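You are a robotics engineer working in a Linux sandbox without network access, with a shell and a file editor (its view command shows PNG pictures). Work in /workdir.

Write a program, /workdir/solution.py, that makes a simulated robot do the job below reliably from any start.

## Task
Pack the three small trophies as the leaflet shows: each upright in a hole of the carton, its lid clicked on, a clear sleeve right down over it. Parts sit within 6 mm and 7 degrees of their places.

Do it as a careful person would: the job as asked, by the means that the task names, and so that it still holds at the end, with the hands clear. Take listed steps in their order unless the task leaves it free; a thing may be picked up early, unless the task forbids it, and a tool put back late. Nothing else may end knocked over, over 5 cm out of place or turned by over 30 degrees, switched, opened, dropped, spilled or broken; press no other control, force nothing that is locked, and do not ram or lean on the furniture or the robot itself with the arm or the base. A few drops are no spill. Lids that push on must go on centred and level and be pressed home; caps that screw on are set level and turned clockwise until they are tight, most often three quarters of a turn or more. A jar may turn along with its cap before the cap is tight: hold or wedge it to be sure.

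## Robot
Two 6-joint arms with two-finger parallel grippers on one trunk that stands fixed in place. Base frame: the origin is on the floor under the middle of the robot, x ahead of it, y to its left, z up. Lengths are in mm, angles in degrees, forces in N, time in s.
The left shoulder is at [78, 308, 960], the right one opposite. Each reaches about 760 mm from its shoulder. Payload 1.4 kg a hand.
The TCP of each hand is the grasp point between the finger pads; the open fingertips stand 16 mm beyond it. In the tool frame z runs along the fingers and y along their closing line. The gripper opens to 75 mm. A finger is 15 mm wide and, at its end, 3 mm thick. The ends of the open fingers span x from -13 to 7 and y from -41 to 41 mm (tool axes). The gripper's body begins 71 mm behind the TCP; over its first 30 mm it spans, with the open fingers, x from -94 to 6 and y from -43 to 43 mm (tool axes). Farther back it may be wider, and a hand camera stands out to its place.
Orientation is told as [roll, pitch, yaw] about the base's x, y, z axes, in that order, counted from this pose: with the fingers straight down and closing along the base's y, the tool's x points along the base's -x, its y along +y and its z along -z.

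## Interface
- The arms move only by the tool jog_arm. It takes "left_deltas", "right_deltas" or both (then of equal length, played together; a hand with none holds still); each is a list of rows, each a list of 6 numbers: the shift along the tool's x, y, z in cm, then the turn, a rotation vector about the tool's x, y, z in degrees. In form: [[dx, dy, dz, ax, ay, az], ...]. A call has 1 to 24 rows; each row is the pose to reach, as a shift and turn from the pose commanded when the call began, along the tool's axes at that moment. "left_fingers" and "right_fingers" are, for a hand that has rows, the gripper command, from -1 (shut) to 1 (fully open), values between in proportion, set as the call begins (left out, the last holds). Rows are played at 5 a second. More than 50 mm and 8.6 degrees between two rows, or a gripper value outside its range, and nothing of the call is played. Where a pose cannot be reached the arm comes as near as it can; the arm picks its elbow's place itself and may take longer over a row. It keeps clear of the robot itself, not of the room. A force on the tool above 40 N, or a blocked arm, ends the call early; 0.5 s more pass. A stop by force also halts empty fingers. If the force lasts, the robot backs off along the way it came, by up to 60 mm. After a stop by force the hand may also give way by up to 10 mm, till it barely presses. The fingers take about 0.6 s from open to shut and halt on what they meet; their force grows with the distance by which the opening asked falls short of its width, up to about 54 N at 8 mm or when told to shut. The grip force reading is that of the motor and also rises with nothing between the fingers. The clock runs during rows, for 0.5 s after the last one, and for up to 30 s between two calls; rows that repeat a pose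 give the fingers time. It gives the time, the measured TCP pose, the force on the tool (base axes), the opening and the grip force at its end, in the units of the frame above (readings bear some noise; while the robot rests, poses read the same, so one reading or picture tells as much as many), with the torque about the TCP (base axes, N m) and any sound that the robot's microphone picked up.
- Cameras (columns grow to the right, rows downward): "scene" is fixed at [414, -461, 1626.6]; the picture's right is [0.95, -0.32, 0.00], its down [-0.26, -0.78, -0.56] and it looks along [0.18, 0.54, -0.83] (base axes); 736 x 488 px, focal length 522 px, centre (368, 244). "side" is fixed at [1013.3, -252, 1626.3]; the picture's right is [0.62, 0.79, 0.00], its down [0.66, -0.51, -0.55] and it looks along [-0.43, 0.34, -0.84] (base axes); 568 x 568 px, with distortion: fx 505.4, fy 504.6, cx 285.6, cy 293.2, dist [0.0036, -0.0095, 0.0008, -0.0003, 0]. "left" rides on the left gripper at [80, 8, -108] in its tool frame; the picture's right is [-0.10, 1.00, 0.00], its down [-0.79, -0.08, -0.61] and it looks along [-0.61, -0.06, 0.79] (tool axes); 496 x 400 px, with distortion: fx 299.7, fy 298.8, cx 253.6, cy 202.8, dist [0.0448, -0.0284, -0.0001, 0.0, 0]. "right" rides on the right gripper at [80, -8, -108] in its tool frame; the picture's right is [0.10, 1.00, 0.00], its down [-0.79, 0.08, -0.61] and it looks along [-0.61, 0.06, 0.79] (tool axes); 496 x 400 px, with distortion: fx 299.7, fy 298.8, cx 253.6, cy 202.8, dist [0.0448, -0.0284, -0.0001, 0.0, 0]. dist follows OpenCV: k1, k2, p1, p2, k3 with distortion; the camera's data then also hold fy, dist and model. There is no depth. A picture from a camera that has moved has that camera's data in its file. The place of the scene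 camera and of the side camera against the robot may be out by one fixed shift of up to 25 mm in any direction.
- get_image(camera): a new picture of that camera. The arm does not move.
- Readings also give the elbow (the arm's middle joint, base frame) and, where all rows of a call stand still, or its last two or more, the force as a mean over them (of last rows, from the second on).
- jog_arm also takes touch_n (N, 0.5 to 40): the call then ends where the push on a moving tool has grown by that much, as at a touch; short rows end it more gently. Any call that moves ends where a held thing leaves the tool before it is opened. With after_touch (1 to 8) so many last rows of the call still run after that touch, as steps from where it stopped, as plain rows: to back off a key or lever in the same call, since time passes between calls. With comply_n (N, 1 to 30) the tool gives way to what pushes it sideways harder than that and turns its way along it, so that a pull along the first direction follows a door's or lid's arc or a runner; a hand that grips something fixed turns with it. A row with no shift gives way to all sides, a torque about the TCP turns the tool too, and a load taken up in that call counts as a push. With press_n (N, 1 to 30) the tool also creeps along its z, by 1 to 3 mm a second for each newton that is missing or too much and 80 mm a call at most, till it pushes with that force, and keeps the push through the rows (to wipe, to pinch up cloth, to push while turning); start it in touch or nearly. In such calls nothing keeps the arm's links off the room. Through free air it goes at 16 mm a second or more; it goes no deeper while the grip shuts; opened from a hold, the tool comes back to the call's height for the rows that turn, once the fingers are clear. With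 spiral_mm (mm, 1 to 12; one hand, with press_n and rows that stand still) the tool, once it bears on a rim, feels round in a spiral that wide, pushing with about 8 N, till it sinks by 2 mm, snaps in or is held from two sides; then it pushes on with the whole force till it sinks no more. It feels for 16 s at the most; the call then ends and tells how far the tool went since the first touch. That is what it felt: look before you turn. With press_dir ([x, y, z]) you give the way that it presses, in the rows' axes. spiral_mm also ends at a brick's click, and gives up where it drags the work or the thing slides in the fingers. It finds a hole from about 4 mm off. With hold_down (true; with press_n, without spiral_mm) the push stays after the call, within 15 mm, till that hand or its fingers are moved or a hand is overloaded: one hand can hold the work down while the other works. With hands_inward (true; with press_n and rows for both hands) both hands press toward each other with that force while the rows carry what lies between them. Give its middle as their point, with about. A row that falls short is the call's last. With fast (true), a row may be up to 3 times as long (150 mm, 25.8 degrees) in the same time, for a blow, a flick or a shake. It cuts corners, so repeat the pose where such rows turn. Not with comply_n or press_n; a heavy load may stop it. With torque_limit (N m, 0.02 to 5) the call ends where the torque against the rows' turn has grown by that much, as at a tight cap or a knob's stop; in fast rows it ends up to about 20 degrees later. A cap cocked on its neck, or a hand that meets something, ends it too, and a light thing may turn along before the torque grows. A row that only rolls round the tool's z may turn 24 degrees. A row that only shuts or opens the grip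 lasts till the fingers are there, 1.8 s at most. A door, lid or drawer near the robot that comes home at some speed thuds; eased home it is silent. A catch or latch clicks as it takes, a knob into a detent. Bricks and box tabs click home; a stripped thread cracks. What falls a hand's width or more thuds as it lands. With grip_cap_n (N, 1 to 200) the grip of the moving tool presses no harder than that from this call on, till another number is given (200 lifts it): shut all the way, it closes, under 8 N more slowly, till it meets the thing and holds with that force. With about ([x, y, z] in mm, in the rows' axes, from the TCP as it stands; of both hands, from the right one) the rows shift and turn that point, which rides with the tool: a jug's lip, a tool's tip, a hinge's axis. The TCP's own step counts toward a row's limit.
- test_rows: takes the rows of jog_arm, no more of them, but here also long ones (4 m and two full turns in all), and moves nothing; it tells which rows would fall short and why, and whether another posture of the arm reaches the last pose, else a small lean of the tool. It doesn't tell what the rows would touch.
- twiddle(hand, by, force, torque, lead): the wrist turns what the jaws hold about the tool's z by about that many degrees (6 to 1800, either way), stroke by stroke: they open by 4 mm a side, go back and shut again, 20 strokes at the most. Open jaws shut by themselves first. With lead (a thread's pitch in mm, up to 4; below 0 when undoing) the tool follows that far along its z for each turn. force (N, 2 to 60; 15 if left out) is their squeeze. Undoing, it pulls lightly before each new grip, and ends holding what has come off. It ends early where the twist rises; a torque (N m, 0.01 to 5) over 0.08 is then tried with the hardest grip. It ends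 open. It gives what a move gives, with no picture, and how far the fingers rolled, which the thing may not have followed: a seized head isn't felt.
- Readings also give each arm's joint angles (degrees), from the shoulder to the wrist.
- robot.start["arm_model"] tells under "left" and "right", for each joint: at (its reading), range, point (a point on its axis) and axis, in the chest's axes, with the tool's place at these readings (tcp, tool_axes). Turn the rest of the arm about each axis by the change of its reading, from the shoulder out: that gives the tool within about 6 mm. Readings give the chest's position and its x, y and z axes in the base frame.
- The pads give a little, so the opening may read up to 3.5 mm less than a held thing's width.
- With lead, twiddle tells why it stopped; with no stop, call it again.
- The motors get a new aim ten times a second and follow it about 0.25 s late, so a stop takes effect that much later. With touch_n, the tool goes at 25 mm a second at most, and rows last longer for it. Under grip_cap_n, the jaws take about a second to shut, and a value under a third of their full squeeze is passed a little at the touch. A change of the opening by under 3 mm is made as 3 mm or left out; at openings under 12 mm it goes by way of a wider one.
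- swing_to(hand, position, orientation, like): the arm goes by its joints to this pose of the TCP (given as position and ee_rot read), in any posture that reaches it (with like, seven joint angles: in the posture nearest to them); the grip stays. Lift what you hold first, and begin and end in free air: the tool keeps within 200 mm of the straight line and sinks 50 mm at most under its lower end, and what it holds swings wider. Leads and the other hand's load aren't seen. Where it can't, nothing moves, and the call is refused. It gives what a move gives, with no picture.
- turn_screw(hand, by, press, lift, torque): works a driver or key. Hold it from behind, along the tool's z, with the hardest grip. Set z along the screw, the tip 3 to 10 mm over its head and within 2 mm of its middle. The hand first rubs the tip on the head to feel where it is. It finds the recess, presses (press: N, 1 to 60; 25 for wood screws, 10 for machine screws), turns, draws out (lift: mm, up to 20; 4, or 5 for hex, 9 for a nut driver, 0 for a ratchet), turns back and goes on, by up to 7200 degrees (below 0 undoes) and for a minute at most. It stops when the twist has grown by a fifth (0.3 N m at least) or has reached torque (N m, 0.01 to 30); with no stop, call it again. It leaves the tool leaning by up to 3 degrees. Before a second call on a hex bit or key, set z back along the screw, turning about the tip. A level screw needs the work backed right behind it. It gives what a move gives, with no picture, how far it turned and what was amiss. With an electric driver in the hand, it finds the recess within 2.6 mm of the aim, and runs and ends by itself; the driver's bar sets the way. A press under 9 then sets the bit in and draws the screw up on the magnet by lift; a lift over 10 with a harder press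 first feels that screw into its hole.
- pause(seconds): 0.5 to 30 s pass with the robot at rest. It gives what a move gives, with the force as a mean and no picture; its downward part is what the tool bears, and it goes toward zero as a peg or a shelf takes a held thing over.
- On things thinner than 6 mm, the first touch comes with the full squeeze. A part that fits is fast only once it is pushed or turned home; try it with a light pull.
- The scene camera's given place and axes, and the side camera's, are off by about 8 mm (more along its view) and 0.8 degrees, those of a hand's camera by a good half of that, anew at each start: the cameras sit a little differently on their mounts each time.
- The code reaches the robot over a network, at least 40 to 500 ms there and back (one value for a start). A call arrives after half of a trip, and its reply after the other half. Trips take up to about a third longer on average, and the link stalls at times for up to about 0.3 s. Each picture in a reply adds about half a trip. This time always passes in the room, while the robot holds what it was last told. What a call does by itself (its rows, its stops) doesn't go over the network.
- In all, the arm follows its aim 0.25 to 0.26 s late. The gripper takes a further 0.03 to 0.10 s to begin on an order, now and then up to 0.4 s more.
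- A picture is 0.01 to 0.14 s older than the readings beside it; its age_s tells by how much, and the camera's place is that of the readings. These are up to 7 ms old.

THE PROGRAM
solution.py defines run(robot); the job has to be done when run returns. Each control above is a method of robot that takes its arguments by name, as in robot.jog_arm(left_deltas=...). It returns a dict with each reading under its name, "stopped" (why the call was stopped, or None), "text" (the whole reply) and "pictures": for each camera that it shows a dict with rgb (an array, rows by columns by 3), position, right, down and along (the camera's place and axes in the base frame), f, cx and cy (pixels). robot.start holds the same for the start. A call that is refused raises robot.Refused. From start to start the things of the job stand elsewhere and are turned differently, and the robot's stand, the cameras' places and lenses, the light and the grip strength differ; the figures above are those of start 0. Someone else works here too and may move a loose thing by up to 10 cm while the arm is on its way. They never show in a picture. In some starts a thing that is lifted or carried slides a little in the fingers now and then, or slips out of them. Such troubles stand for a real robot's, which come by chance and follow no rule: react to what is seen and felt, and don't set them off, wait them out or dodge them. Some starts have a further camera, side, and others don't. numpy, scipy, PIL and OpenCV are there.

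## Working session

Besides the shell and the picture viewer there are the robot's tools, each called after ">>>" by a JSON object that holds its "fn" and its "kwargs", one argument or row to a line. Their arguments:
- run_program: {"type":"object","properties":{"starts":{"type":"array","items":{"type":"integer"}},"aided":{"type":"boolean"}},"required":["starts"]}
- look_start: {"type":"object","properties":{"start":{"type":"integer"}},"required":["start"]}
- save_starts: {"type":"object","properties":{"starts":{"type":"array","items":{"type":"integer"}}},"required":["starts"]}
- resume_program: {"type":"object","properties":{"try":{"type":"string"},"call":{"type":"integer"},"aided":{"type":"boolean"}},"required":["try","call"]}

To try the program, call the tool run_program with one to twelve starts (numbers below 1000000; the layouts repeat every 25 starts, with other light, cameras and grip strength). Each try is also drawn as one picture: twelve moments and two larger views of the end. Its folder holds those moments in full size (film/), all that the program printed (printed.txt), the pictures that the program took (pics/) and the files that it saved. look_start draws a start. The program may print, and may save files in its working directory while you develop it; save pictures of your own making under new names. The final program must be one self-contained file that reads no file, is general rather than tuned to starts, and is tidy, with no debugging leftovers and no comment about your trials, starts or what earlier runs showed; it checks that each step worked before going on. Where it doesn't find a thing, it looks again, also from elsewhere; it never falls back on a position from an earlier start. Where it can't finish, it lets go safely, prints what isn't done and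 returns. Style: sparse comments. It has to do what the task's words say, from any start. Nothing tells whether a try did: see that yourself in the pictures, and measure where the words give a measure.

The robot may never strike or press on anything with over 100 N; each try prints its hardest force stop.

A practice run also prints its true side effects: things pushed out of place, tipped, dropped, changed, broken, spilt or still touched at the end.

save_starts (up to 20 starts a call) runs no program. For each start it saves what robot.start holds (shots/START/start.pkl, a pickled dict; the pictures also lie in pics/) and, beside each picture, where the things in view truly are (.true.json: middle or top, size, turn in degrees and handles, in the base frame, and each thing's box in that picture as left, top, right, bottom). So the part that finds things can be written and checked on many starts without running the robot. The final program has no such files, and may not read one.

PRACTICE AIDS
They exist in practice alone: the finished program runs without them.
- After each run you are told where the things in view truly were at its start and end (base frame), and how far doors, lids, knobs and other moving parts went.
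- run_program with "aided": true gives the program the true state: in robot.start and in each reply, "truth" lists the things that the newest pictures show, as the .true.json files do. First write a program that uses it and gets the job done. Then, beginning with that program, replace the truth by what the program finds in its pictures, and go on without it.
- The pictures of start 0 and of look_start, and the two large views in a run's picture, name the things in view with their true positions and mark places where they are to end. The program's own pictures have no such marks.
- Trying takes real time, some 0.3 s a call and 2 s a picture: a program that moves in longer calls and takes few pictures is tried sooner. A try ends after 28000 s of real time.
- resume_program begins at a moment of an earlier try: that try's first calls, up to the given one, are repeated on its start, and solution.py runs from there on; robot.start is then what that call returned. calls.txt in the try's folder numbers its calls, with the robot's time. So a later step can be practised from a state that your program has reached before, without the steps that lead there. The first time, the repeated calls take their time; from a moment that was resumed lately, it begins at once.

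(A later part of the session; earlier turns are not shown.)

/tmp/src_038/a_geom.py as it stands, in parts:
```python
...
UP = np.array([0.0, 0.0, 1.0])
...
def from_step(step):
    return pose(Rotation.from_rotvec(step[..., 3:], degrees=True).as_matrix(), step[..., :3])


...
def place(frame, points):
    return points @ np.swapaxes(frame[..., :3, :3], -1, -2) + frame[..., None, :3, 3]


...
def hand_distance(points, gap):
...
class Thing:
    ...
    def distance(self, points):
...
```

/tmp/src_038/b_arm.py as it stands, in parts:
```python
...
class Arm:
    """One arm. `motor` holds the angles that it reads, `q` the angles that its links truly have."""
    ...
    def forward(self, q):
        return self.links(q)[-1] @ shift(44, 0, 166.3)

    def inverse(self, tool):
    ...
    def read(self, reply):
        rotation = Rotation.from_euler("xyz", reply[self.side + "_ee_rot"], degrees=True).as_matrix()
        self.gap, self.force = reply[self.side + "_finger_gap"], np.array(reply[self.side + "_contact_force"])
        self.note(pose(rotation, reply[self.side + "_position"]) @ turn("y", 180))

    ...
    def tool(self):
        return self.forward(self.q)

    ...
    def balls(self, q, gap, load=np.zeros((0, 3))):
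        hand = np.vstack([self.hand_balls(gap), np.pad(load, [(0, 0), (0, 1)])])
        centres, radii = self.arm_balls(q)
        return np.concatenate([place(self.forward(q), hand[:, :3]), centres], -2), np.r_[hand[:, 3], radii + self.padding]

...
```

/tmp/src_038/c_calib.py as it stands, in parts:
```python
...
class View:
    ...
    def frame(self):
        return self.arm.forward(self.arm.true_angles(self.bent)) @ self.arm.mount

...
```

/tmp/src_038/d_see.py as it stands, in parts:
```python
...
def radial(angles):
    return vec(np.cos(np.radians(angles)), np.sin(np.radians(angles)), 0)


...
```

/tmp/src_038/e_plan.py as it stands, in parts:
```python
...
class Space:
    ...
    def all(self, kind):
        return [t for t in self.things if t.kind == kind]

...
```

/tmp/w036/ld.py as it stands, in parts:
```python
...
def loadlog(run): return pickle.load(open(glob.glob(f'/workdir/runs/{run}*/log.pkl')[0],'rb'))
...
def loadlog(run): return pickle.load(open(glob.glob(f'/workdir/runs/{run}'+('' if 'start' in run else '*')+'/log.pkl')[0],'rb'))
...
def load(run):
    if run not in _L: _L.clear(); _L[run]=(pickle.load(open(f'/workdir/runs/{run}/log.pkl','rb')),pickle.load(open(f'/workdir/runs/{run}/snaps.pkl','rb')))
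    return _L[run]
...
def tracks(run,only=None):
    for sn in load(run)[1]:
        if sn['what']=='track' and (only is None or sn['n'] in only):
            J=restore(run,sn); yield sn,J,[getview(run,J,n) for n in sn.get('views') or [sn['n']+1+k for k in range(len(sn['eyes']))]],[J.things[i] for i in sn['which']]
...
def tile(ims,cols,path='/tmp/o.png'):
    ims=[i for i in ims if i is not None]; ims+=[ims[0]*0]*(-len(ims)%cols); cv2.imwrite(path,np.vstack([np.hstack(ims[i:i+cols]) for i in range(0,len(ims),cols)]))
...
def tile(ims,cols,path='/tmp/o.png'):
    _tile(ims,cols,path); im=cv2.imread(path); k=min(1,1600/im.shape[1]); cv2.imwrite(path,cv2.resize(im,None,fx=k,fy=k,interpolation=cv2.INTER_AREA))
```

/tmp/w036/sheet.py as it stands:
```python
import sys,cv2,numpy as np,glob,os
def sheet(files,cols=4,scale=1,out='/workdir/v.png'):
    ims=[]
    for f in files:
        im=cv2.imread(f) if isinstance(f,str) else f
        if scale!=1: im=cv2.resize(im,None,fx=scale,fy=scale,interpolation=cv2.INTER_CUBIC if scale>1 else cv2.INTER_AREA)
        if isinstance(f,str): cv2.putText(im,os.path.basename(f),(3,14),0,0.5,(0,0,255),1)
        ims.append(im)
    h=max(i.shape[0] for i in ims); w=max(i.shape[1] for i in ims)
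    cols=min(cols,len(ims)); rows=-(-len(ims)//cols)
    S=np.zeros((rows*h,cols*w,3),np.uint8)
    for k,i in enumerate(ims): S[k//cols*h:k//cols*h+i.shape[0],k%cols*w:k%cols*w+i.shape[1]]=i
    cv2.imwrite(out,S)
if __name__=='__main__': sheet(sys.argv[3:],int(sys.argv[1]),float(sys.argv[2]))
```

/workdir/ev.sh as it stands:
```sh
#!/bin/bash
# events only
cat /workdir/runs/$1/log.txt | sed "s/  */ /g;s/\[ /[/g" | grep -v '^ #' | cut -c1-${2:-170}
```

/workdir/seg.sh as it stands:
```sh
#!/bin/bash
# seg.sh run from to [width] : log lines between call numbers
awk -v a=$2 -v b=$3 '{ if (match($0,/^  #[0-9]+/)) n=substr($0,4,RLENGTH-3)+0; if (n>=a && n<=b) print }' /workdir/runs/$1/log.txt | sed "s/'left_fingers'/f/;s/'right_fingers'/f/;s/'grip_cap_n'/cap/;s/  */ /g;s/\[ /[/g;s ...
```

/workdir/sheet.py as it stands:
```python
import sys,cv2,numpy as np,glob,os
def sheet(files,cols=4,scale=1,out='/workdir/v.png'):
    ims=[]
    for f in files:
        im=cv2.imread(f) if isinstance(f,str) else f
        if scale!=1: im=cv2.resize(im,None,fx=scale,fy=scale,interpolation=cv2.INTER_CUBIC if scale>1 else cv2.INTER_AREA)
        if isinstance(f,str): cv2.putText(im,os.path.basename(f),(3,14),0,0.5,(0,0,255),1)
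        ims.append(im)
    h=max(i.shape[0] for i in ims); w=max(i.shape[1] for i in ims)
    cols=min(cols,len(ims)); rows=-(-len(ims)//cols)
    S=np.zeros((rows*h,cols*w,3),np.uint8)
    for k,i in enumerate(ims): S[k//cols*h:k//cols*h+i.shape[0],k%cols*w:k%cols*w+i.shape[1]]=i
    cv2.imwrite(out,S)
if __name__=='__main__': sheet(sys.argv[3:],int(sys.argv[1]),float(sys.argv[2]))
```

```bash
cd /workdir && ./ev.sh 038_start23 150 | awk '/DROP sleeve/{f=1} f' | grep -v '^ \(crate\|cal\|trophy[0-9]\|lid[0-9]\)' | head -120
```

```text
== DROP sleeve [430.7 125.2 941. ] ax[0.01 -0.01 1. ] m0.41 n164 e3.3
Trying again: a sleeve slipped from the right hand.
== survey (False,) {}
 seated? sleeve 2 [1.7 0.3 0.2] 0.2 True
 carton [438.5 44.1 737.9] ax[-0. -0. 1.] m0.50 n434 e5.9
 sleeve [658.9 -227.2 740.7] ax[-0. -0. 1.] m0.41 n540 e6.1
 sleeve2 [446. -38.2 763.3] ax[0. -0. 1.] m0.40 n373 e4.8
== survey (True,) {}
 seated? sleeve 2 [1.8 -1. 1.5] 0.6 True
 carton [438.8 44.7 737.9] ax[-0. -0. 1.] m0.46 n327 e4.4
 sleeve [660.3 -227.6 740.5] ax[-0.01 -0. 1. ] m0.40 n546 e5.9
 sleeve2 [444.9 -38. 764.5] ax[0.01 -0.01 1. ] m0.39 n527 e5.4
 sleeve [387.4 512.5 739.8] ax[0. -0. 1.] m0.30 n118 e1.6
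== survey (True,) {}
 seated? sleeve 2 [0.5 2.1 -0.2] 0.1 True
 carton [437.6 44.1 738.8] ax[-0. -0. 1.] m0.57 n481 e7.8
 sleeve [658.2 -226.8 740.6] ax[0. 0. 1.] m0.44 n624 e7.2
 sleeve2 [446.8 -37. 763.6] ax[-0. -0. 1.] m0.42 n449 e5.6
 sleeve [387.4 512.5 739.8] ax[0. -0. 1.] m0.30 n118 e1.6
== advance sleeve #555 t=942.3
== grasp left sleeve [387.4 512.5 739.8] ax[0. -0. 1.] m0.30 n118 e1.6 h144 tilt 45 q [-32.76 3.61 133.37 -1.92 90.48 0.3 ]
 track#559 sleeve [387.4 512.5 739.8] ax[0. -0. 1.] m0.08 n182 e-1.0 moved [0. 0. 0.] 0.0deg 0.2s
Trying again: the sleeve is not where it was.
== survey (True,) {}
 seated? sleeve 2 [1.2 0.8 0.6] 0.2 True
 seated? sleeve 1 [15. -7.4 12.5] 0.3 False
 carton [438.4 44.5 738.1] ax[-0. -0. 1.] m0.56 n514 e7.7
 sleeve [657.7 -226.9 740.6] ax[0. 0. 1.] m0.46 n649 e7.9
 sleeve2 [446.3 -37.4 763.7] ax[-0. -0. 1.] m0.45 n458 e6.4
 sleeve [432.1 28.8 775.7] ax[-0.01 0. 1. ] m0.20 n485 e1.1
== survey (True,) {}
 seated? sleeve 2 [1.1 0.6 0.1] 0.1 True
 carton [438.1 44.3 738.1] ax[-0. -0. 1.] m0.46 n393 e4.8
 sleeve [659.5 -226.8 739.9] ax[-0. -0. 1.] m0.41 n685 e6.7
 sleeve2 [445.9 -37.4 763.3] ax[-0. -0. 1.] m0.42 n410 e5.4
== survey (True,) {}
 seated? sleeve 2 [1.6 0.6 0.5] 0.1 True
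 carton [438.8 44.5 737.9] ax[-0. -0. 1.] m0.43 n339 e3.8
 sleeve [659.3 -227.2 739.9] ax[-0. -0. 1.] m0.44 n701 e7.8
 sleeve2 [446.5 -37.8 763.4] ax[0. -0. 1.] m0.49 n447 e7.1
== advance sleeve #632 t=1170.2
== grasp right sleeve [659.3 -227.2 739.9] ax[-0. -0. 1.] m0.44 n701 e7.8 h143 tilt 60 q [7.32 40.16 92.27 -12.56 91.7 1.06]
 track#636 sleeve [658.9 -224.8 738.6] ax[-0. -0. 1.] m0.29 n126 e1.5 moved [-0.4 2.4 -1.3] 0.1deg 0.1s
== advance sleeve #641 t=1217.7
== set_in right cell 0 q [47.04 30.39 102.56 -12.79 83.15 -3.93]
 track#647 sleeve [428.4 123.6 938.9] ax[0.01 0.02 1. ] m0.44 n117 e3.1 moved [0.5 0.3 1.6] 1.2deg 0.5s
 track#647 carton [438.4 43.9 738.5] ax[-0. -0. 1.] m0.31 n173 e1.2 moved [-0.4 -0.6 0.6] 0.2deg 0.5s
 track#647 lid0 [424.2 131.2 886.5] ax[0.01 0.01 1. ] m0.18 n175 e0.3 moved [-7.1 7.4 -0.3] 0.3deg 0.5s
 track#653 sleeve [426.1 130. 940.5] ax[-0. -0. 1.] m0.53 n114 e4.1 moved [0. 0. 0.] 0.0deg 0.5s
 track#653 carton [438.4 43.9 738.5] ax[-0. -0. 1.] m0.29 n171 e0.9 moved [0. 0. 0.] 0.0deg 0.5s
 track#653 lid0 [424.2 131.2 886.5] ax[0.01 0.01 1. ] m0.20 n176 e0.5 moved [0. 0. 0.] 0.0deg 0.5s
Trying again: the carton is not where it was.
== survey (False,) {}
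 seated? sleeve 2 [0.4 1. 0.5] 0.3 True
 seated? sleeve 0 [1.3 3.1 9.9] 0.1 False
 carton [437.6 44.3 738.6] ax[-0. -0. 1.] m0.43 n252 e3.4
 sleeve [424. 127.6 940. ] ax[0. 0. 1.] m0.53 n114 e4.1
 sleeve2 [445.3 -36.8 764.2] ax[-0.01 -0. 1. ] m0.51 n226 e5.5
 sleeve [433.8 123.9 773.8] ax[-0.01 -0. 1. ] m0.26 n243 e1.7
== survey (True,) {}
 seated? sleeve 2 [2.1 0.5 0. ] 0.0 True
 seated? sleeve 0 [-4.2 -9.8 8. ] 0.4 False
 carton [439.1 44.7 737.9] ax[-0.01 0.01 1. ] m0.54 n196 e4.4
 sleeve [424. 127.6 940. ] ax[0. 0. 1.] m0.53 n114 e4.1
 sleeve2 [446. -37.9 763.8] ax[-0.01 0.01 1. ] m0.41 n211 e3.7
 sleeve [422.2 129.1 770.3] ax[-0.02 0.01 1. ] m0.26 n254 e1.8
== survey (True,) {}
 seated? sleeve 2 [-2.7 -1.8 9.1] 0.0 False
 seated? sleeve 0 [3.1 5.9 10.8] 0.0 False
 carton [438.4 44.5 739.1] ax[-0.01 0.01 1. ] m0.62 n189 e5.5
 sleeve [424. 127.6 940. ] ax[0. 0. 1.] m0.53 n114 e4.1
 sleeve [442.5 -33.4 774.1] ax[-0.01 0.01 1. ] m0.29 n182 e1.9
 sleeve [437.7 122.9 774.6] ax[-0.01 0.01 1. ] m0.24 n339 e1.6
== advance sleeve #689 t=1322.8
== put_down 1
== advance sleeve #693 t=1353.2
== grasp left sleeve [437.7 122.9 774.6] ax[-0.01 0.01 1. ] m0.24 n339 e1.6 h144 tilt 45 q [24.91 4.46 123.92 5.92 89.53 -0.28]
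 track#698 sleeve [437.7 122.9 774.6] ax[-0.01 0.01 1. ] m0.12 n199 e-0.5 moved [0. 0. 0.] 0.0deg 0.2s
Trying again: the sleeve is not where it was.
== survey (False,) {}
 seated? sleeve 2 [2. 1.2 0.8] 0.7 True
 seated? sleeve 0 [5.6 7. 12.9] 0.1 False
 carton [438.5 44.2 737.4] ax[-0.01 0.01 1. ] m0.58 n421 e7.3
 sleeve [571.5 111.1 736.6] ax[0.01 -0.01 1. ] m0.46 n617 e7.6
 sleeve2 [446.5 -38.2 763.9] ax[0. 0. 1.] m0.46 n516 e7.0
 sleeve [438.6 120.2 775. ] ax[-0.01 0.01 1. ] m0.20 n500 e1.1
== advance sleeve #723 t=1411.6
== grasp left sleeve [438.6 120.2 775. ] ax[-0.01 0.01 1. ] m0.20 n500 e1.1 h144 tilt 45 q [25.28 4.79 123.47 6. 89.79 -0.03]
 track#727 sleeve [438.6 120.2 775. ] ax[-0.01 0.01 1. ] m0.12 n197 e-0.4 moved [0. 0. 0.] 0.0deg 0.2s
Trying again: the sleeve is not where it was.
== survey (True,) {}
 seated? sleeve 2 [1.4 3.2 1.1] 0.3 True
 carton [438.5 44.6 738.4] ax[-0.02 -0.01 1. ] m0.61 n402 e7.8
 sleeve2 [448.8 -37.3 764.2] ax[-0.01 -0.01 1. ] m0.46 n624 e7.8
 sleeve [571.5 110.3 737. ] ax[0.01 -0. 1. ] m0.44 n576 e7.0
== survey (True,) {}
 seated? sleeve 2 [0.7 -1. 7. ] 0.1 False
 carton [438.4 44.3 737.4] ax[-0. -0. 1.] m0.44 n473 e4.7
 sleeve [571.5 110.5 736.5] ax[0.01 -0. 1. ] m0.50 n506 e7.9
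 sleeve [444.7 -37.2 769.5] ax[-0. -0. 1.] m0.35 n612 e4.8
== survey (True,) {}
 seated? sleeve 2 [2.5 0.1 3.7] 0.2 True
 seated? sleeve 1 [-2. -2. -0.2] 0.0 True
 carton [438.9 45. 737.7] ax[-0. -0. 1.] m0.50 n526 e6.4
 sleeve2 [446.3 -38.2 766.4] ax[0. -0. 1.] m0.45 n515 e6.9
 sleeve [573.1 111.3 737.5] ax[-0. -0.01 1. ] m0.43 n588 e6.7
 sleeve1 [436.7 46.8 762.6] ax[-0. -0. 1.] m0.20 n535 e1.2
== advance sleeve #800 t=1642.0
== grasp left sleeve [573.1 111.3 737.5] ax[-0. -0.01 1. ] m0.43 n588 e6.7 h145 tilt 40 q [19.4 37.74 83.07 19.43 85.63 -5.93]
 track#804 sleeve [573.3 109.3 736.9] ax[-0.01 -0. 1. ] m0.38 n168 e3.0 moved [0.2 -2. -0.7] 0.4deg 0.1s
== advance sleeve #810 t=1684.3
== set_in left cell 0 q [19.39 10.74 115.21 19.15 69.33 -27.1 ]
 track#816 sleeve [439. 118.3 950.3] ax[-0.04 0.02 1. ] m0.22 n194 e0.9 moved [0. 0. 0.] 0.0deg 0.4s
 track#816 carton [438.9 45. 737.7] ax[-0. -0. 1.] m0.38 n111 e1.7 moved [0. 0. 0.] 0.0deg 0.4s
 track#816 lid0 [424.5 132.3 885.7] ax[0.01 0.01 1. ] m0.12 n162 e-0.5 moved [0. 0. 0.] 0.0deg 0.4s
Trying again: the sleeve is not where it was.
== survey (False,) {}
 seated? sleeve 2 [1.6 0.8 0.1] 0.1 True
 carton [437.7 43.7 738.9] ax[-0. -0. 1.] m0.63 n275 e6.8
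 sleeve [438. 119. 951.9] ax[-0.03 0.02 1. ] m0.22 n194 e0.9
```

View /workdir/runs/038_start23/film.png

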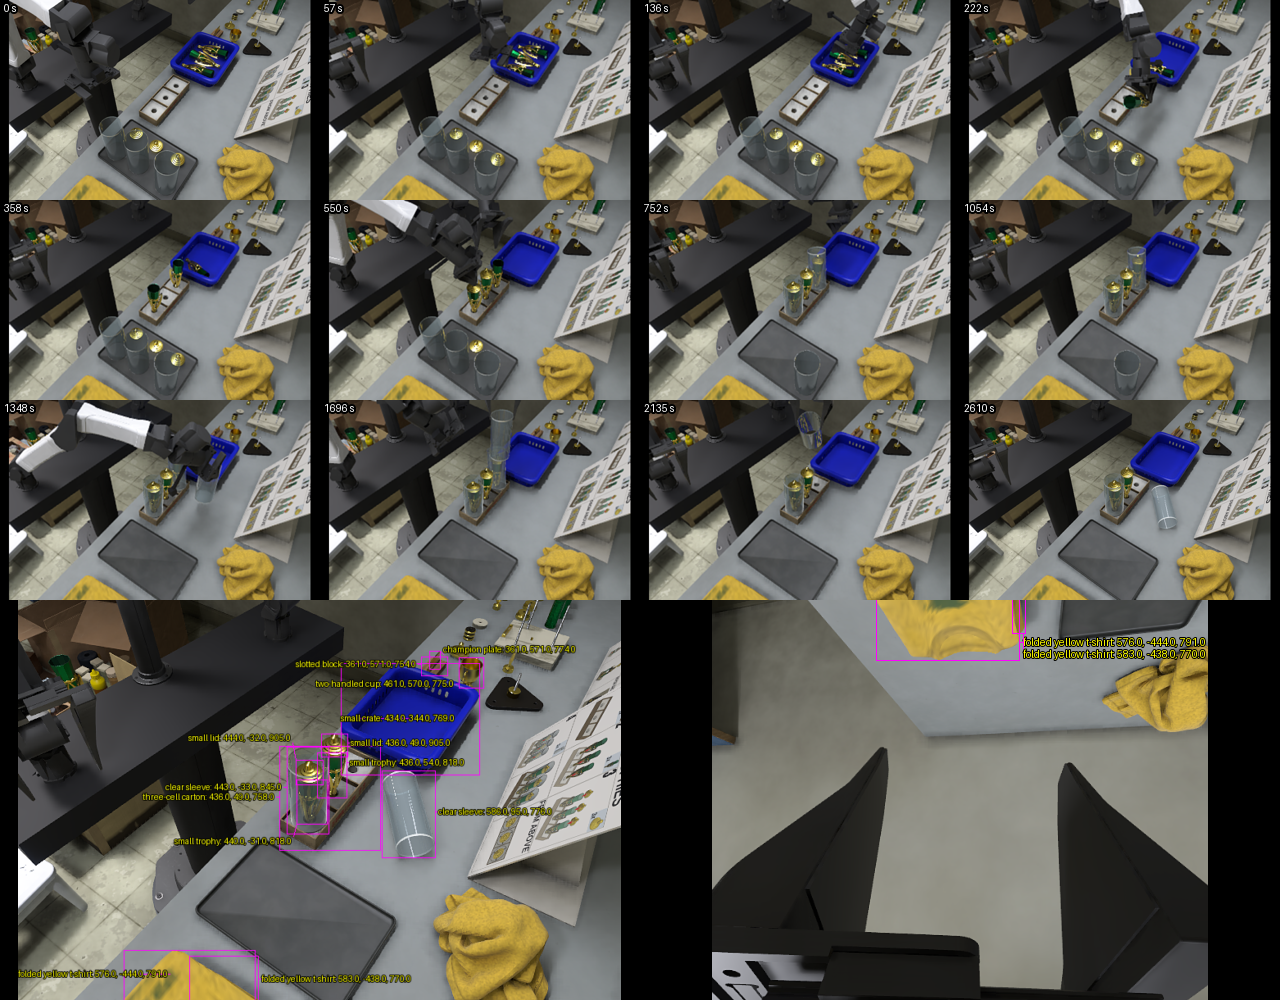

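```bash
cd /workdir && grep -n -B12 -A12 "DROP sleeve" runs/038_start23/log.txt | sed "s/  */ /g" | cut -c1-190; ./ev.sh 038_start23 150 | grep -A3 "advance lid" | head -5; ./seg.sh 036_start218 360 368 160;  ./seg.sh 037_start52 516 524 160
```

```text
698- #473 t=727.1 r 6 p [525.9, -242.6, 888.0] F [-2.3, 0.5, -0.2] gap 74.9 0.2 
699- #474 t=728.0 r 1 p [526.9, -245.0, 888.9] F [0.0, 0.8, -0.4] gap 74.9 0.1 
700- # settle 1 [-0.8 1.6 -1.4] -> [ 0.1 -0.9 -0.5]
701- #475 t=729.4 r 4 p [546.0, -240.2, 873.9] F [-2.2, -0.5, 0.7] gap 74.9 0.1 
702- #476 t=730.5 r 1 p [549.5, -238.1, 879.0] F [5.1, -0.5, 0.2] gap 74.9 0.0 
703- #477 t=731.3 r 1 p [547.9, -238.4, 876.2] F [0.0, -0.7, 1.1] gap 74.9 0.1 
704- # settle 2 [-0.9 -1.6 -1.7] -> [0.9 0.3 0.7]
705- #478 t=732.4 r 1 {'grip_cap_n': 16, 'right_fingers': -1.0} p [547.5, -238.4, 875.7] F [-0.4, -0.6, 1.0] gap 72.6 12.5 
706- #479 t=734.0 r 5 p [545.7, -240.1, 912.7] F [-0.3, 0.0, -1.9] gap 72.6 12.1 
707-== advance sleeve #479 t=734.0
708-== set_in right cell 0 q [48.12 31.98 95.42 -2.02 87.39 -1.26]
709- #480 t=738.9 r 18 p [437.5, 113.4, 1080.1] F [-0.4, -1.9, -1.4] gap 71.8 16.3 
710:== DROP sleeve [430.7 125.2 941. ] ax[ 0.01 -0.01 1. ] m0.41 n164 e3.3
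711- #481 t=740.1 r 3 {'right_fingers': 1.0} p [437.5, 113.4, 1080.2] F [-1.1, -1.4, -0.8] gap 74.9 0.1 
712- #482 t=745.8 r 3 {'right_fingers': -1.0} p [438.2, 114.2, 1079.5] F [-0.2, -0.3, 0.7] gap 0.0 0.1 
713-Trying again: a sleeve slipped from the right hand.
714-== survey (False,) {}
715- #483 t=749.8 r 17 p [359.3, -363.1, 1098.1] F [2.2, 0.9, 2.2] gap 0.0 0.0 
716- #484 t=751.9 l 7 {'left_fingers': 1.0} p [355.4, 359.1, 903.8] F [2.2, 1.1, 2.6] gap 74.9 0.0 
717- #485 pic left
718- #486 t=755.6 l 14 {'left_fingers': 1.0} p [438.5, 410.8, 910.0] F [-1.6, 0.3, -0.6] gap 74.9 0.0 
719- #487 pic left
720- #488 t=760.4 l 19 {'left_fingers': 1.0} p [363.0, 184.9, 878.4] F [0.7, 0.7, 1.2] gap 74.9 0.0 
721- #489 pic left
722- #490 t=765.2 l 17 {'left_fingers': 1.0} p [312.8, 50.0, 947.9] F [2.1, 0.6, 2.8] gap 74.9 0.1 
== advance lid #249 t=None
== grasp right lid [639.2 -135.8 743.7] ax[0. 0. 1.] m0.53 n213 e5.4 h37 tilt 48 q [19.41 56.12 78.81 -0.74 106.25 15.21]
 track#254 lid [638.3 -135.9 741.3] ax[-0.01 -0. 1. ] m0.58 n177 e5.7 moved [-1. -0. -2.4] 0.7deg 0.2s
== advance lid #258 t=464.3
== set_in right cell 1 q [42.24 22.16 102.05 7.76 89.5 -0.44]
 track#360 sleeve [469.3 -362.1 751.7] ax[0. 0. 1.] m0.42 n184 e3.7 moved [-0.6 -0.2 1.1] 0.2deg
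 #361 r 3 p [450.0 -357.0 902.0] F [-2.0 0.2 -0.5] gap 74.8 0.1 
 #362 r 1 p [450.8 -356.9 903.9] F [0.2 -0.5 -1.8] gap 74.8 0.0 
 # settle 1 [-0.3 -0.6 -2.2] -> [0.6 -0.5 -0.3]
 #363 r 4 p [467.8 -359.2 886.4] F [-6.6 -0.1 -0.2] gap 74.8 0.0 
 #364 r 1 p [472.0 -359.9 890.5] F [-7.3 -1.1 -1.6] gap 74.8 0.1 
 #365 r 1 p [468.9 -358.6 886.2] F [-4.2 0.3 -0.3] gap 74.8 0.1 
 # settle 2 [-1.4 -0.5 -1.9] -> [-0.3 0.2 -2.1]
 #366 r 1 {cap: 16 f: -1.0} p [468.5 -358.8 886.2] F [-0.3 -0.1 -0.3] gap 72.5 15.4 
 #367 r 5 p [469.1 -360.6 925.8] F [1.6 0.8 0.4] gap 57.4 0.0 stopped in row 5 (right hand): the held thing left the tool; the commanded pose is now the measure
Trying again: a sleeve slipped from the right hand.
== survey (False,) {}
 #368 r 11 p [359.5 -361.7 1089.9] F [-1.7 2.5 -4.1] gap 0.0 40.7 
 #516 l 1 p [647.4 141.0 901.5] F [6.7 -2.3 0.2] gap 75.0 0.1 
 #517 l 1 p [648.4 139.0 912.0] F [-11.1 3.1 -2.3] gap 75.0 0.1 
 # settle 2 [2.4 -3.3 -0.8] -> [0.5 0.5 2.1]
 #518 l 5 p [667.4 132.7 891.7] F [-1.6 0.9 0.9] gap 75.0 0.0 
 #519 l 1 p [667.2 133.6 891.8] F [2.5 -0.8 0.5] gap 75.0 0.2 
 #520 l 1 p [665.5 134.8 889.6] F [5.9 -1.4 0.0] gap 75.0 0.1 
 # settle 2 [1.1 -1.1 -2.1] -> [-1.2 0.1 -4.6]
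 #521 l 1 {cap: 16 f: -1.0} p [665.5 134.7 889.2] F [-0.5 0.4 -0.1] gap 71.7 13.5 
 #522 l 5 p [664.2 135.0 924.5] F [-1.3 0.0 -0.9] gap 71.1 14.2 
== advance sleeve #522
== set_in left cell 1 q [-15.39 6.32 121.48 20.08 50.23 -45.51]
 #523 l 16 p [443.2 317.3 1086.7] F [-0.5 -1.3 -1.2] gap 44.7 0.1 stopped in row 16 (left hand): the held thing left the tool; the commanded pose is now the mea
Trying again: a sleeve slipped from the left hand.
== survey (False,) {}
 #524 l 15 p [357.2 363.0 1099.5] F [-4.5 1.6 -4.6] gap 0.0 7.6 
```

```bash
cd /workdir && cat > blk.py <<'EOF'
exec(open('ld.py').read())
from multiprocessing import Pool
def one(run):
    out=[]; log=loadlog(run)
    for side in ('left','right'):
        a=Arm(types.SimpleNamespace(start=log[0]),side); T=a.forward(a.aim)
        for i,r in enumerate(log[1:],1):
            n,k=r['call']
            if side+'_deltas' not in k: continue
            a.read(r); T=T@from_step(np.array(k[side+'_deltas'][-1])*[10,10,10,1,1,1]); M=a.forward(a.motor)
            out.append((run,i,side[0],len(k[side+'_deltas']),norm((T-M)[:3,3]),np.abs(a.inverse(T)-a.motor).max(),norm(r[side+'_contact_force']),str(r['stopped'])[:40],r['text']))
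            if r['stopped'] or 'now the measured' in r['text']: T=M
    return out
if __name__=='__main__':
    runs=[os.path.basename(p) for a in sys.argv[1:] for p in sorted(glob.glob(f'runs/{a}*'))]
    R=sum(Pool(2).map(one,runs,1),[]); pickle.dump(R,open('/tmp/blk.pkl','wb'))
    for lo,hi in((3,6),(7,23),(24,24)):
        d=np.array([r[4:7] for r in R if lo<=r[3]<=hi]); print(lo,hi,len(d),np.percentile(d,[50,90,99,99.7],axis=0).T.ravel())
    for r in R:
        if 3<=r[3]<24 and (r[4]>11 or r[5]>2.5): print(r[0],r[1],r[2],r[3],np.array(r[4:7]),r[7])
EOF
OMP_NUM_THREADS=1 python3 blk.py 036 037 038 | cut -c1-120 | head -70; grep -B3 -A3 "held up" runs/038_start23/log.txt | sed "s/  */ /g" | cut -c1-400
```

```text
3 6 1752 [ 2.91  5.94 10.15 12.36  0.52  0.85  1.61  2.48  3.19  8.17 14.46 16.02]
7 23 3824 [ 2.61  4.73  7.61  9.78  0.5   0.87  2.    3.21  3.65  8.88 14.68 16.11]
24 24 142 [ 2.7   4.9   6.32  7.43  0.47  0.87  1.74  2.14  4.81 11.08 15.07 16.02]
036_start204 526 r 6 [12.35  1.23  1.65] None
036_start217 532 r 6 [11.15  0.86  5.  ] None
036_start218 58 r 4 [2.29 2.56 8.67] None
037_start52 367 l 5 [11.5   1.3   5.17] None
037_start52 560 r 14 [6.66 3.33 2.6 ] None
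037_start52 562 r 15 [ 8.22  4.17 12.06] None
037_start52 566 r 9 [6.9  3.77 4.11] None
037_start52 586 r 6 [4.94 3.28 1.46] None
037_start52 594 r 7 [ 7.73  2.75 11.06] None
037_start52 624 r 19 [7.91 3.08 2.52] None
037_start52 699 r 18 [7.02 3.83 5.15] None
037_start52 705 r 20 [ 7.28  3.39 16.2 ] None
037_start52 707 r 8 [8.42 2.58 2.51] None
037_start52 711 r 16 [11.72  2.59  4.72] None
037_start52 780 r 7 [7.47 4.01 8.25] None
037_start52 807 r 7 [5.51 3.33 5.76] None
037_start52 811 r 10 [7.48 2.61 7.4 ] None
037_start62 315 l 10 [12.09  2.47  4.11] None
037_start62 423 l 7 [3.66 2.88 4.18] None
037_start62 432 l 5 [11.01  0.94  2.34] None
037_start62 492 r 6 [12.37  0.72  3.09] None
037_start64 353 l 6 [11.11  1.73  1.66] None
037_start77 557 l 6 [13.09  1.52  5.86] None
037_start77 259 r 16 [ 3.22  3.41 13.59] None
037_start87 432 l 13 [ 2.57  2.86 13.22] None
037_start97 562 r 6 [14.12  0.86  1.96] None
038_start1 374 l 3 [31.78  2.61 11.61] None
038_start1 376 l 4 [18.67  1.85  6.81] None
038_start1 377 l 5 [52.58  3.31  8.9 ] None
038_start1 380 l 12 [72.11  5.19 12.35] None
038_start1 481 r 9 [5.52 2.73 7.87] None
038_start15 418 r 6 [11.36  0.73  1.22] None
038_start15 910 r 5 [12.08  0.78  2.22] None
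038_start21 35 l 17 [2.07 2.69 7.06] None
038_start21 265 l 6 [6.47 5.06 6.39] None
038_start21 380 r 6 [ 3.8   2.53 12.93] None
038_start21 439 r 10 [ 4.9   3.72 14.79] None
038_start23 873 l 9 [66.46  8.65  9.19] None
038_start76 553 l 7 [44.59  4.92  7.09] None
 # settle 1 [-2.5 -1.2 -1.1] -> [-0.5 -0.3 0.7]
 #873 t=1860.4 l 9 p [453.7, 110.3, 1077.2] F [0.4, -1.2, 9.1] gap 71.4 14.4 
 #874 t=1861.4 l 2 p [454.6, 110.2, 1077.1] F [-1.1, -0.4, 6.6] gap 71.4 14.2 
Trying again: the left arm was held up (None).
 #875 t=1862.3 l 1 p [454.6, 110.2, 1077.2] F [-0.5, -0.6, 6.5] gap 71.4 14.5 
== survey (True,) {}
 #876 t=1865.5 r 13 p [358.3, -364.6, 1096.8] F [0.8, 1.0, 1.2] gap 74.9 0.1 
--
== advance sleeve #917 t=1983.3
== set_in left cell 0 q [ 28.85 5.69 117.9 17.3 103.39 16.22]
 #918 t=1992.5 l 8 p [403.3, 144.0, 1047.0] F [-0.9, 2.3, -2.7] gap 71.4 14.8 
Trying again: the left arm was held up (None).
 #919 t=1993.3 l 1 p [403.3, 144.0, 1047.0] F [-1.8, 1.7, -1.5] gap 71.4 14.8 
== survey (True,) {}
 #920 t=1996.8 r 14 {'right_fingers': 1.0} p [336.6, -227.1, 1110.4] F [0.6, -0.6, 1.6] gap 74.9 0.0 
```

```bash
cd /workdir && ./seg.sh 038_start1 370 376 160; ./seg.sh 038_start76 548 556 160; cat > t.py <<'EOF'
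exec(open('ld.py').read())
run='038_start1'; log,S=load(run)
for sn,J,V,T in tracks(run,[375]):
    a=J.arms[0]; print(a.q, a.tool[:3,3], a.tool[:3,2], a.tool[:3,0])
    P,R=a.balls(a.q,a.gap)
    for t in J.things:
        d=t.distance(P)-R; i=d.argmin(); print(t.kind,t.cell,t.frame[:3,3].round(),d[i].round(1),place(inv(a.tool),P[i]).round())
    tile([v.rgb[...,::-1].copy() for v in V],2)
    print([(t['name'],t.get('middle')) for t in log[375]['truth']] if isinstance(log[375]['truth'],list) else log[375]['truth'])
EOF
OMP_NUM_THREADS=1 python3 t.py
```

```text
 #371 r 19 p [364.3 -362.1 1093.8] F [3.8 0.7 2.6] gap 75.0 0.0 
 seated? trophy 0 [-0.3 0.4 0.1] 0.1 True
 crate [253.2 535.2 744.6] ax[0. 0. 1.] m0.78 n153 e3.5
 carton [415.3 273.3 743.3] ax[-0. -0. 1.] m0.59 n508 e8.4
 trophy2 [473.3 216.8 746.6] ax[0.01 0.01 1. ] m0.60 n58 e3.3
 trophy1 [412.2 271.8 746.4] ax[0.01 0.01 1. ] m0.64 n66 e3.9
 lid2 [473.6 218.4 891.6] ax[0.01 0.01 1. ] m0.53 n262 e6.0
 lid1 [414.3 273.5 891.2] ax[0. 0.01 1. ] m0.53 n271 e6.1
 trophy0 [356.8 329.7 746.5] ax[0. 0. 1.] m0.69 n166 e6.9
 sleeve [722.2 151.9 746.5] ax[0. 0. 1.] m0.38 n792 e6.6
 sleeve [568.2 17.6 747.5] ax[0.01 -0. 1. ] m0.36 n595 e5.1
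 sleeve [656.5 91.8 746.7] ax[0. -0. 1.] m0.30 n748 e4.1
 lid [480.2 135.6 772.5] ax[0.83 -0.26 -0.49] m0.55 n249 e6.2
 cal [0.07 0.14 0.13 3.47 0.95 1.6 ] [-2.43 1.29 0.82 0.44 0.2 -0.31] [-3.31 2.28 0.42 -0.03 -0.1 0.06]
 cal [-1.07 -0.47 -0.56 -2.28 1.29 -1.83] [4.33 0.14 -2.5 -0.03 0.16 0.31] [-1.46 -1.29 2.1 0.16 -0.04 0.27]
== advance lid #371
== grasp left lid [480.2 135.6 772.5] ax[0.83 -0.26 -0.49] m0.55 n249 e6.2 h3 tilt 120 q [22.52 62.81 55.4 61.42 93.87 2.82]
 #372 l 15 {f: 0.81} p [486.7 116.8 861.8] F [10.4 -3.3 1.9] gap 68.1 0.0 
 #374 l 3 {f: 0.81} p [496.6 111.8 853.6] F [7.9 -2.9 8.0] gap 67.8 0.0 
 track#375 lid [479.2 140.1 769.4] ax[0.83 -0.42 -0.37] m0.67 n124 e5.7 moved [-0.9 4.4 -3.1] 11.5deg
 #376 l 4 p [489.7 121.8 844.2] F [4.6 -2.0 4.6] gap 68.1 0.0 
 track#549 sleeve [357.9 327.1 949.8] ax[0.01 0. 1. ] m0.20 n123 e0.5 moved [0. 0. 0.] 0.0deg
 track#549 carton [418.3 271.2 747. ] ax[0. -0. 1.] m0.70 n208 e6.9 moved [0. 0. 0.] 0.0deg
 track#549 lid0 [360.9 327.7 895.9] ax[0.01 0. 1. ] m0.48 n186 e4.3 moved [0. 0. 0.] 0.0deg
 #550 l 2 p [355.7 324.6 1110.9] F [-1.9 -0.7 -1.7] gap 71.8 13.5 
Trying again: the sleeve is not where it was.
Giving up: too much went wrong.
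 #551 r 20 p [362.7 -363.5 1096.1] F [1.5 0.9 1.2] gap 74.5 0.1 
== put_down 0
 #552 l 21 p [561.8 10.6 977.8] F [-1.4 1.8 0.3] gap 71.8 13.1 
 #553 l 7 p [584.7 -1.9 939.5] F [4.1 -3.5 4.6] gap 71.8 12.1 
 #554 l 2 {f: 1.0} p [568.1 8.0 918.8] F [-1.8 0.3 1.3] gap 75.1 0.1 
 #555 l 7 p [538.7 23.6 956.7] F [4.6 -2.2 0.8] gap 75.1 0.0 
 #556 l 14 p [357.5 361.3 1118.9] F [0.9 -0.1 3.8] gap 75.1 0.0 
Not done: sleeve in cell 1 sleeve in cell 2 sleeve in cell 3.
[22.97 57.49 48.28 69.89 92.41  3.1 ] [493.71 121.21 850.03] [ 0.09  0.01 -1.  ] [-0.94  0.34 -0.08]
crate None [253. 535. 745.] 213.6 [[ 324.   22. -205.]]
carton None [415. 273. 743.] 58.1 [[ 6. 35. 17.]]
trophy 2 [473. 217. 747.] 29.9 [[  6.  57. -55.]]
trophy 1 [412. 272. 746.] 96.2 [[  87.    9. -117.]]
lid 2 [474. 218. 892.] 27.0 [[  6.  57. -55.]]
lid 1 [414. 273. 891.] 92.3 [[  87.    9. -117.]]
trophy 0 [357. 330. 746.] 151.9 [[  87.    9. -117.]]
sleeve None [722. 152. 746.] 106.0 [[-82.  31. -76.]]
sleeve None [568.  18. 747.] 9.8 [[-79. -35. -55.]]
sleeve None [657.  92. 747.] 45.7 [[-82.  31. -76.]]
lid None [480. 136. 772.] 46.2 [[ 6. 35. 17.]]
[('three-cell carton', None), ('small trophy', None), ('clear sleeve', None), ('small trophy', None), ('clear sleeve', None), ('small trophy', None), ('clear sleeve', None), ('small lid', None), ('small lid', None), ('small lid', None), ('sleeve tray', None), ('folded yellow t-shirt', None), ('folded yellow t-shirt', None), ('folded yellow t-shirt', None), ('yellow t-shirt', None)]
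```

View /tmp/o.png

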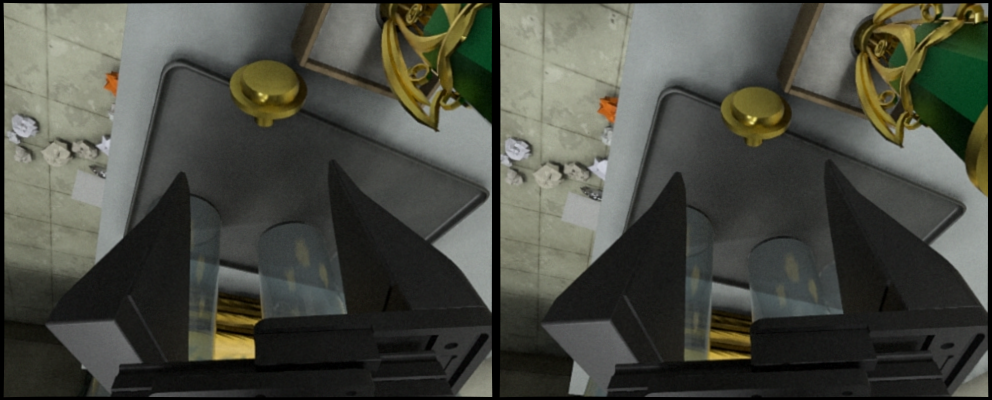

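```bash
cd /workdir && cat > t.py <<'EOF'
exec(open('ld.py').read())
run='038_start1'; log,S=load(run)
print(log[375]['truth'][2])
for sn,J,V,T in tracks(run,[375]):
    a=J.arms[0]; s=[t for t in J.all('sleeve') if t.frame[0,3]<600][0]
    rim=place(s.frame,36.5*radial(np.arange(0,360,5))+160*UP)
    for i in (372,374,376,377,378,379,380,381,382,383,384):
        a.read(log[i]); P=place(inv(a.tool),rim); k=P[:,1].argmax(); j=P[:,0].argmax(); d=hand_distance(P,a.gap)
        print(i,a.gap,'centre',P.mean(0).round(),'maxy',P[k].round(),'maxx',P[j].round(),'hd',d.min().round(1),P[d.argmin()].round())
for i in (371,373,375,387,389):
    if 'truth' in log[i]: print(i,[t for t in log[i]['truth'] if 'sleeve' in t['name']][:1])
EOF
OMP_NUM_THREADS=1 python3 t.py | cut -c1-250; ls runs/038_start1/film
```

```text
{'name': 'clear sleeve', 'centre': [577.0, 11.0, 827.0], 'size': [73.0, 73.0, 160.0], 'yaw': -49.0, 'tilt': 0, 'foot_top_z': [747.0, 907.0]}
372 68.1 centre [-117.  -72.  -51.] maxy [-116.  -35.  -48.] maxx [-81. -73. -52.] hd 11.0 [-83. -61. -51.]
374 67.8 centre [-110.  -70.  -52.] maxy [-109.  -33.  -50.] maxx [-74. -71. -55.] hd -0.3 [-77. -55. -54.]
376 68.1 centre [-137.  -62.  -43.] maxy [-137.  -26.  -42.] maxx [-101.  -62.  -50.] hd 18.3 [-103.  -49.  -50.]
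377 67.8 centre [-119.  -63.  -44.] maxy [-119.  -26.  -44.] maxx [-84. -62. -55.] hd 3.4 [-84. -59. -55.]
378 68.1 centre [-119.  -64.  -46.] maxy [-119.  -27.  -45.] maxx [-84. -63. -57.] hd 2.9 [-85. -57. -57.]
379 67.8 centre [-119.  -63.  -47.] maxy [-119.  -27.  -47.] maxx [-84. -63. -59.] hd 1.8 [-84. -57. -58.]
380 68.1 centre [-112.  -61.  -49.] maxy [-112.  -24.  -50.] maxx [-77. -61. -62.] hd -4.3 [-78. -51. -62.]
381 68.1 centre [-112.  -61.  -51.] maxy [-112.  -24.  -51.] maxx [-78. -61. -63.] hd -4.4 [-79. -52. -63.]
382 68.1 centre [-114.  -61.  -52.] maxy [-114.  -24.  -53.] maxx [-80. -61. -65.] hd -3.8 [-81. -52. -65.]
383 0.0 centre [-113.  -50.  -52.] maxy [-112.  -13.  -53.] maxx [-79. -51. -65.] hd -0.8 [-80. -42. -65.]
384 68.4 centre [-150.  -60. -115.] maxy [-149.  -23. -113.] maxx [-114.  -60. -121.] hd 36.0 [-122.  -36. -118.]
371 [{'name': 'clear sleeve', 'centre': [570.0, 16.0, 827.0], 'size': [73.0, 73.0, 160.0], 'yaw': -49.0, 'tilt': 0, 'foot_top_z': [747.0, 907.0]}]
373 [{'name': 'clear sleeve', 'centre': [571.0, 16.0, 827.0], 'size': [73.0, 73.0, 160.0], 'yaw': -49.0, 'tilt': 0, 'foot_top_z': [747.0, 907.0]}]
375 [{'name': 'clear sleeve', 'centre': [577.0, 11.0, 827.0], 'size': [73.0, 73.0, 160.0], 'yaw': -49.0, 'tilt': 0, 'foot_top_z': [747.0, 907.0]}]
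387 [{'name': 'clear sleeve', 'centre': [589.0, 5.0, 827.0], 'size': [73.0, 73.0, 160.0], 'yaw': -54.0, 'tilt': 0, 'foot_top_z': [747.0, 907.0]}]
389 [{'name': 'clear sleeve', 'centre': [589.0, 5.0, 827.0], 'size': [73.0, 73.0, 160.0], 'yaw': -54.0, 'tilt': 0, 'foot_top_z': [747.0, 907.0]}]
00_0s.png
01_38s.png
02_89s.png
03_118s.png
04_203s.png
05_282s.png
06_391s.png
07_545s.png
08_756s.png
09_889s.png
10_1039s.png
11_1208s.png
```

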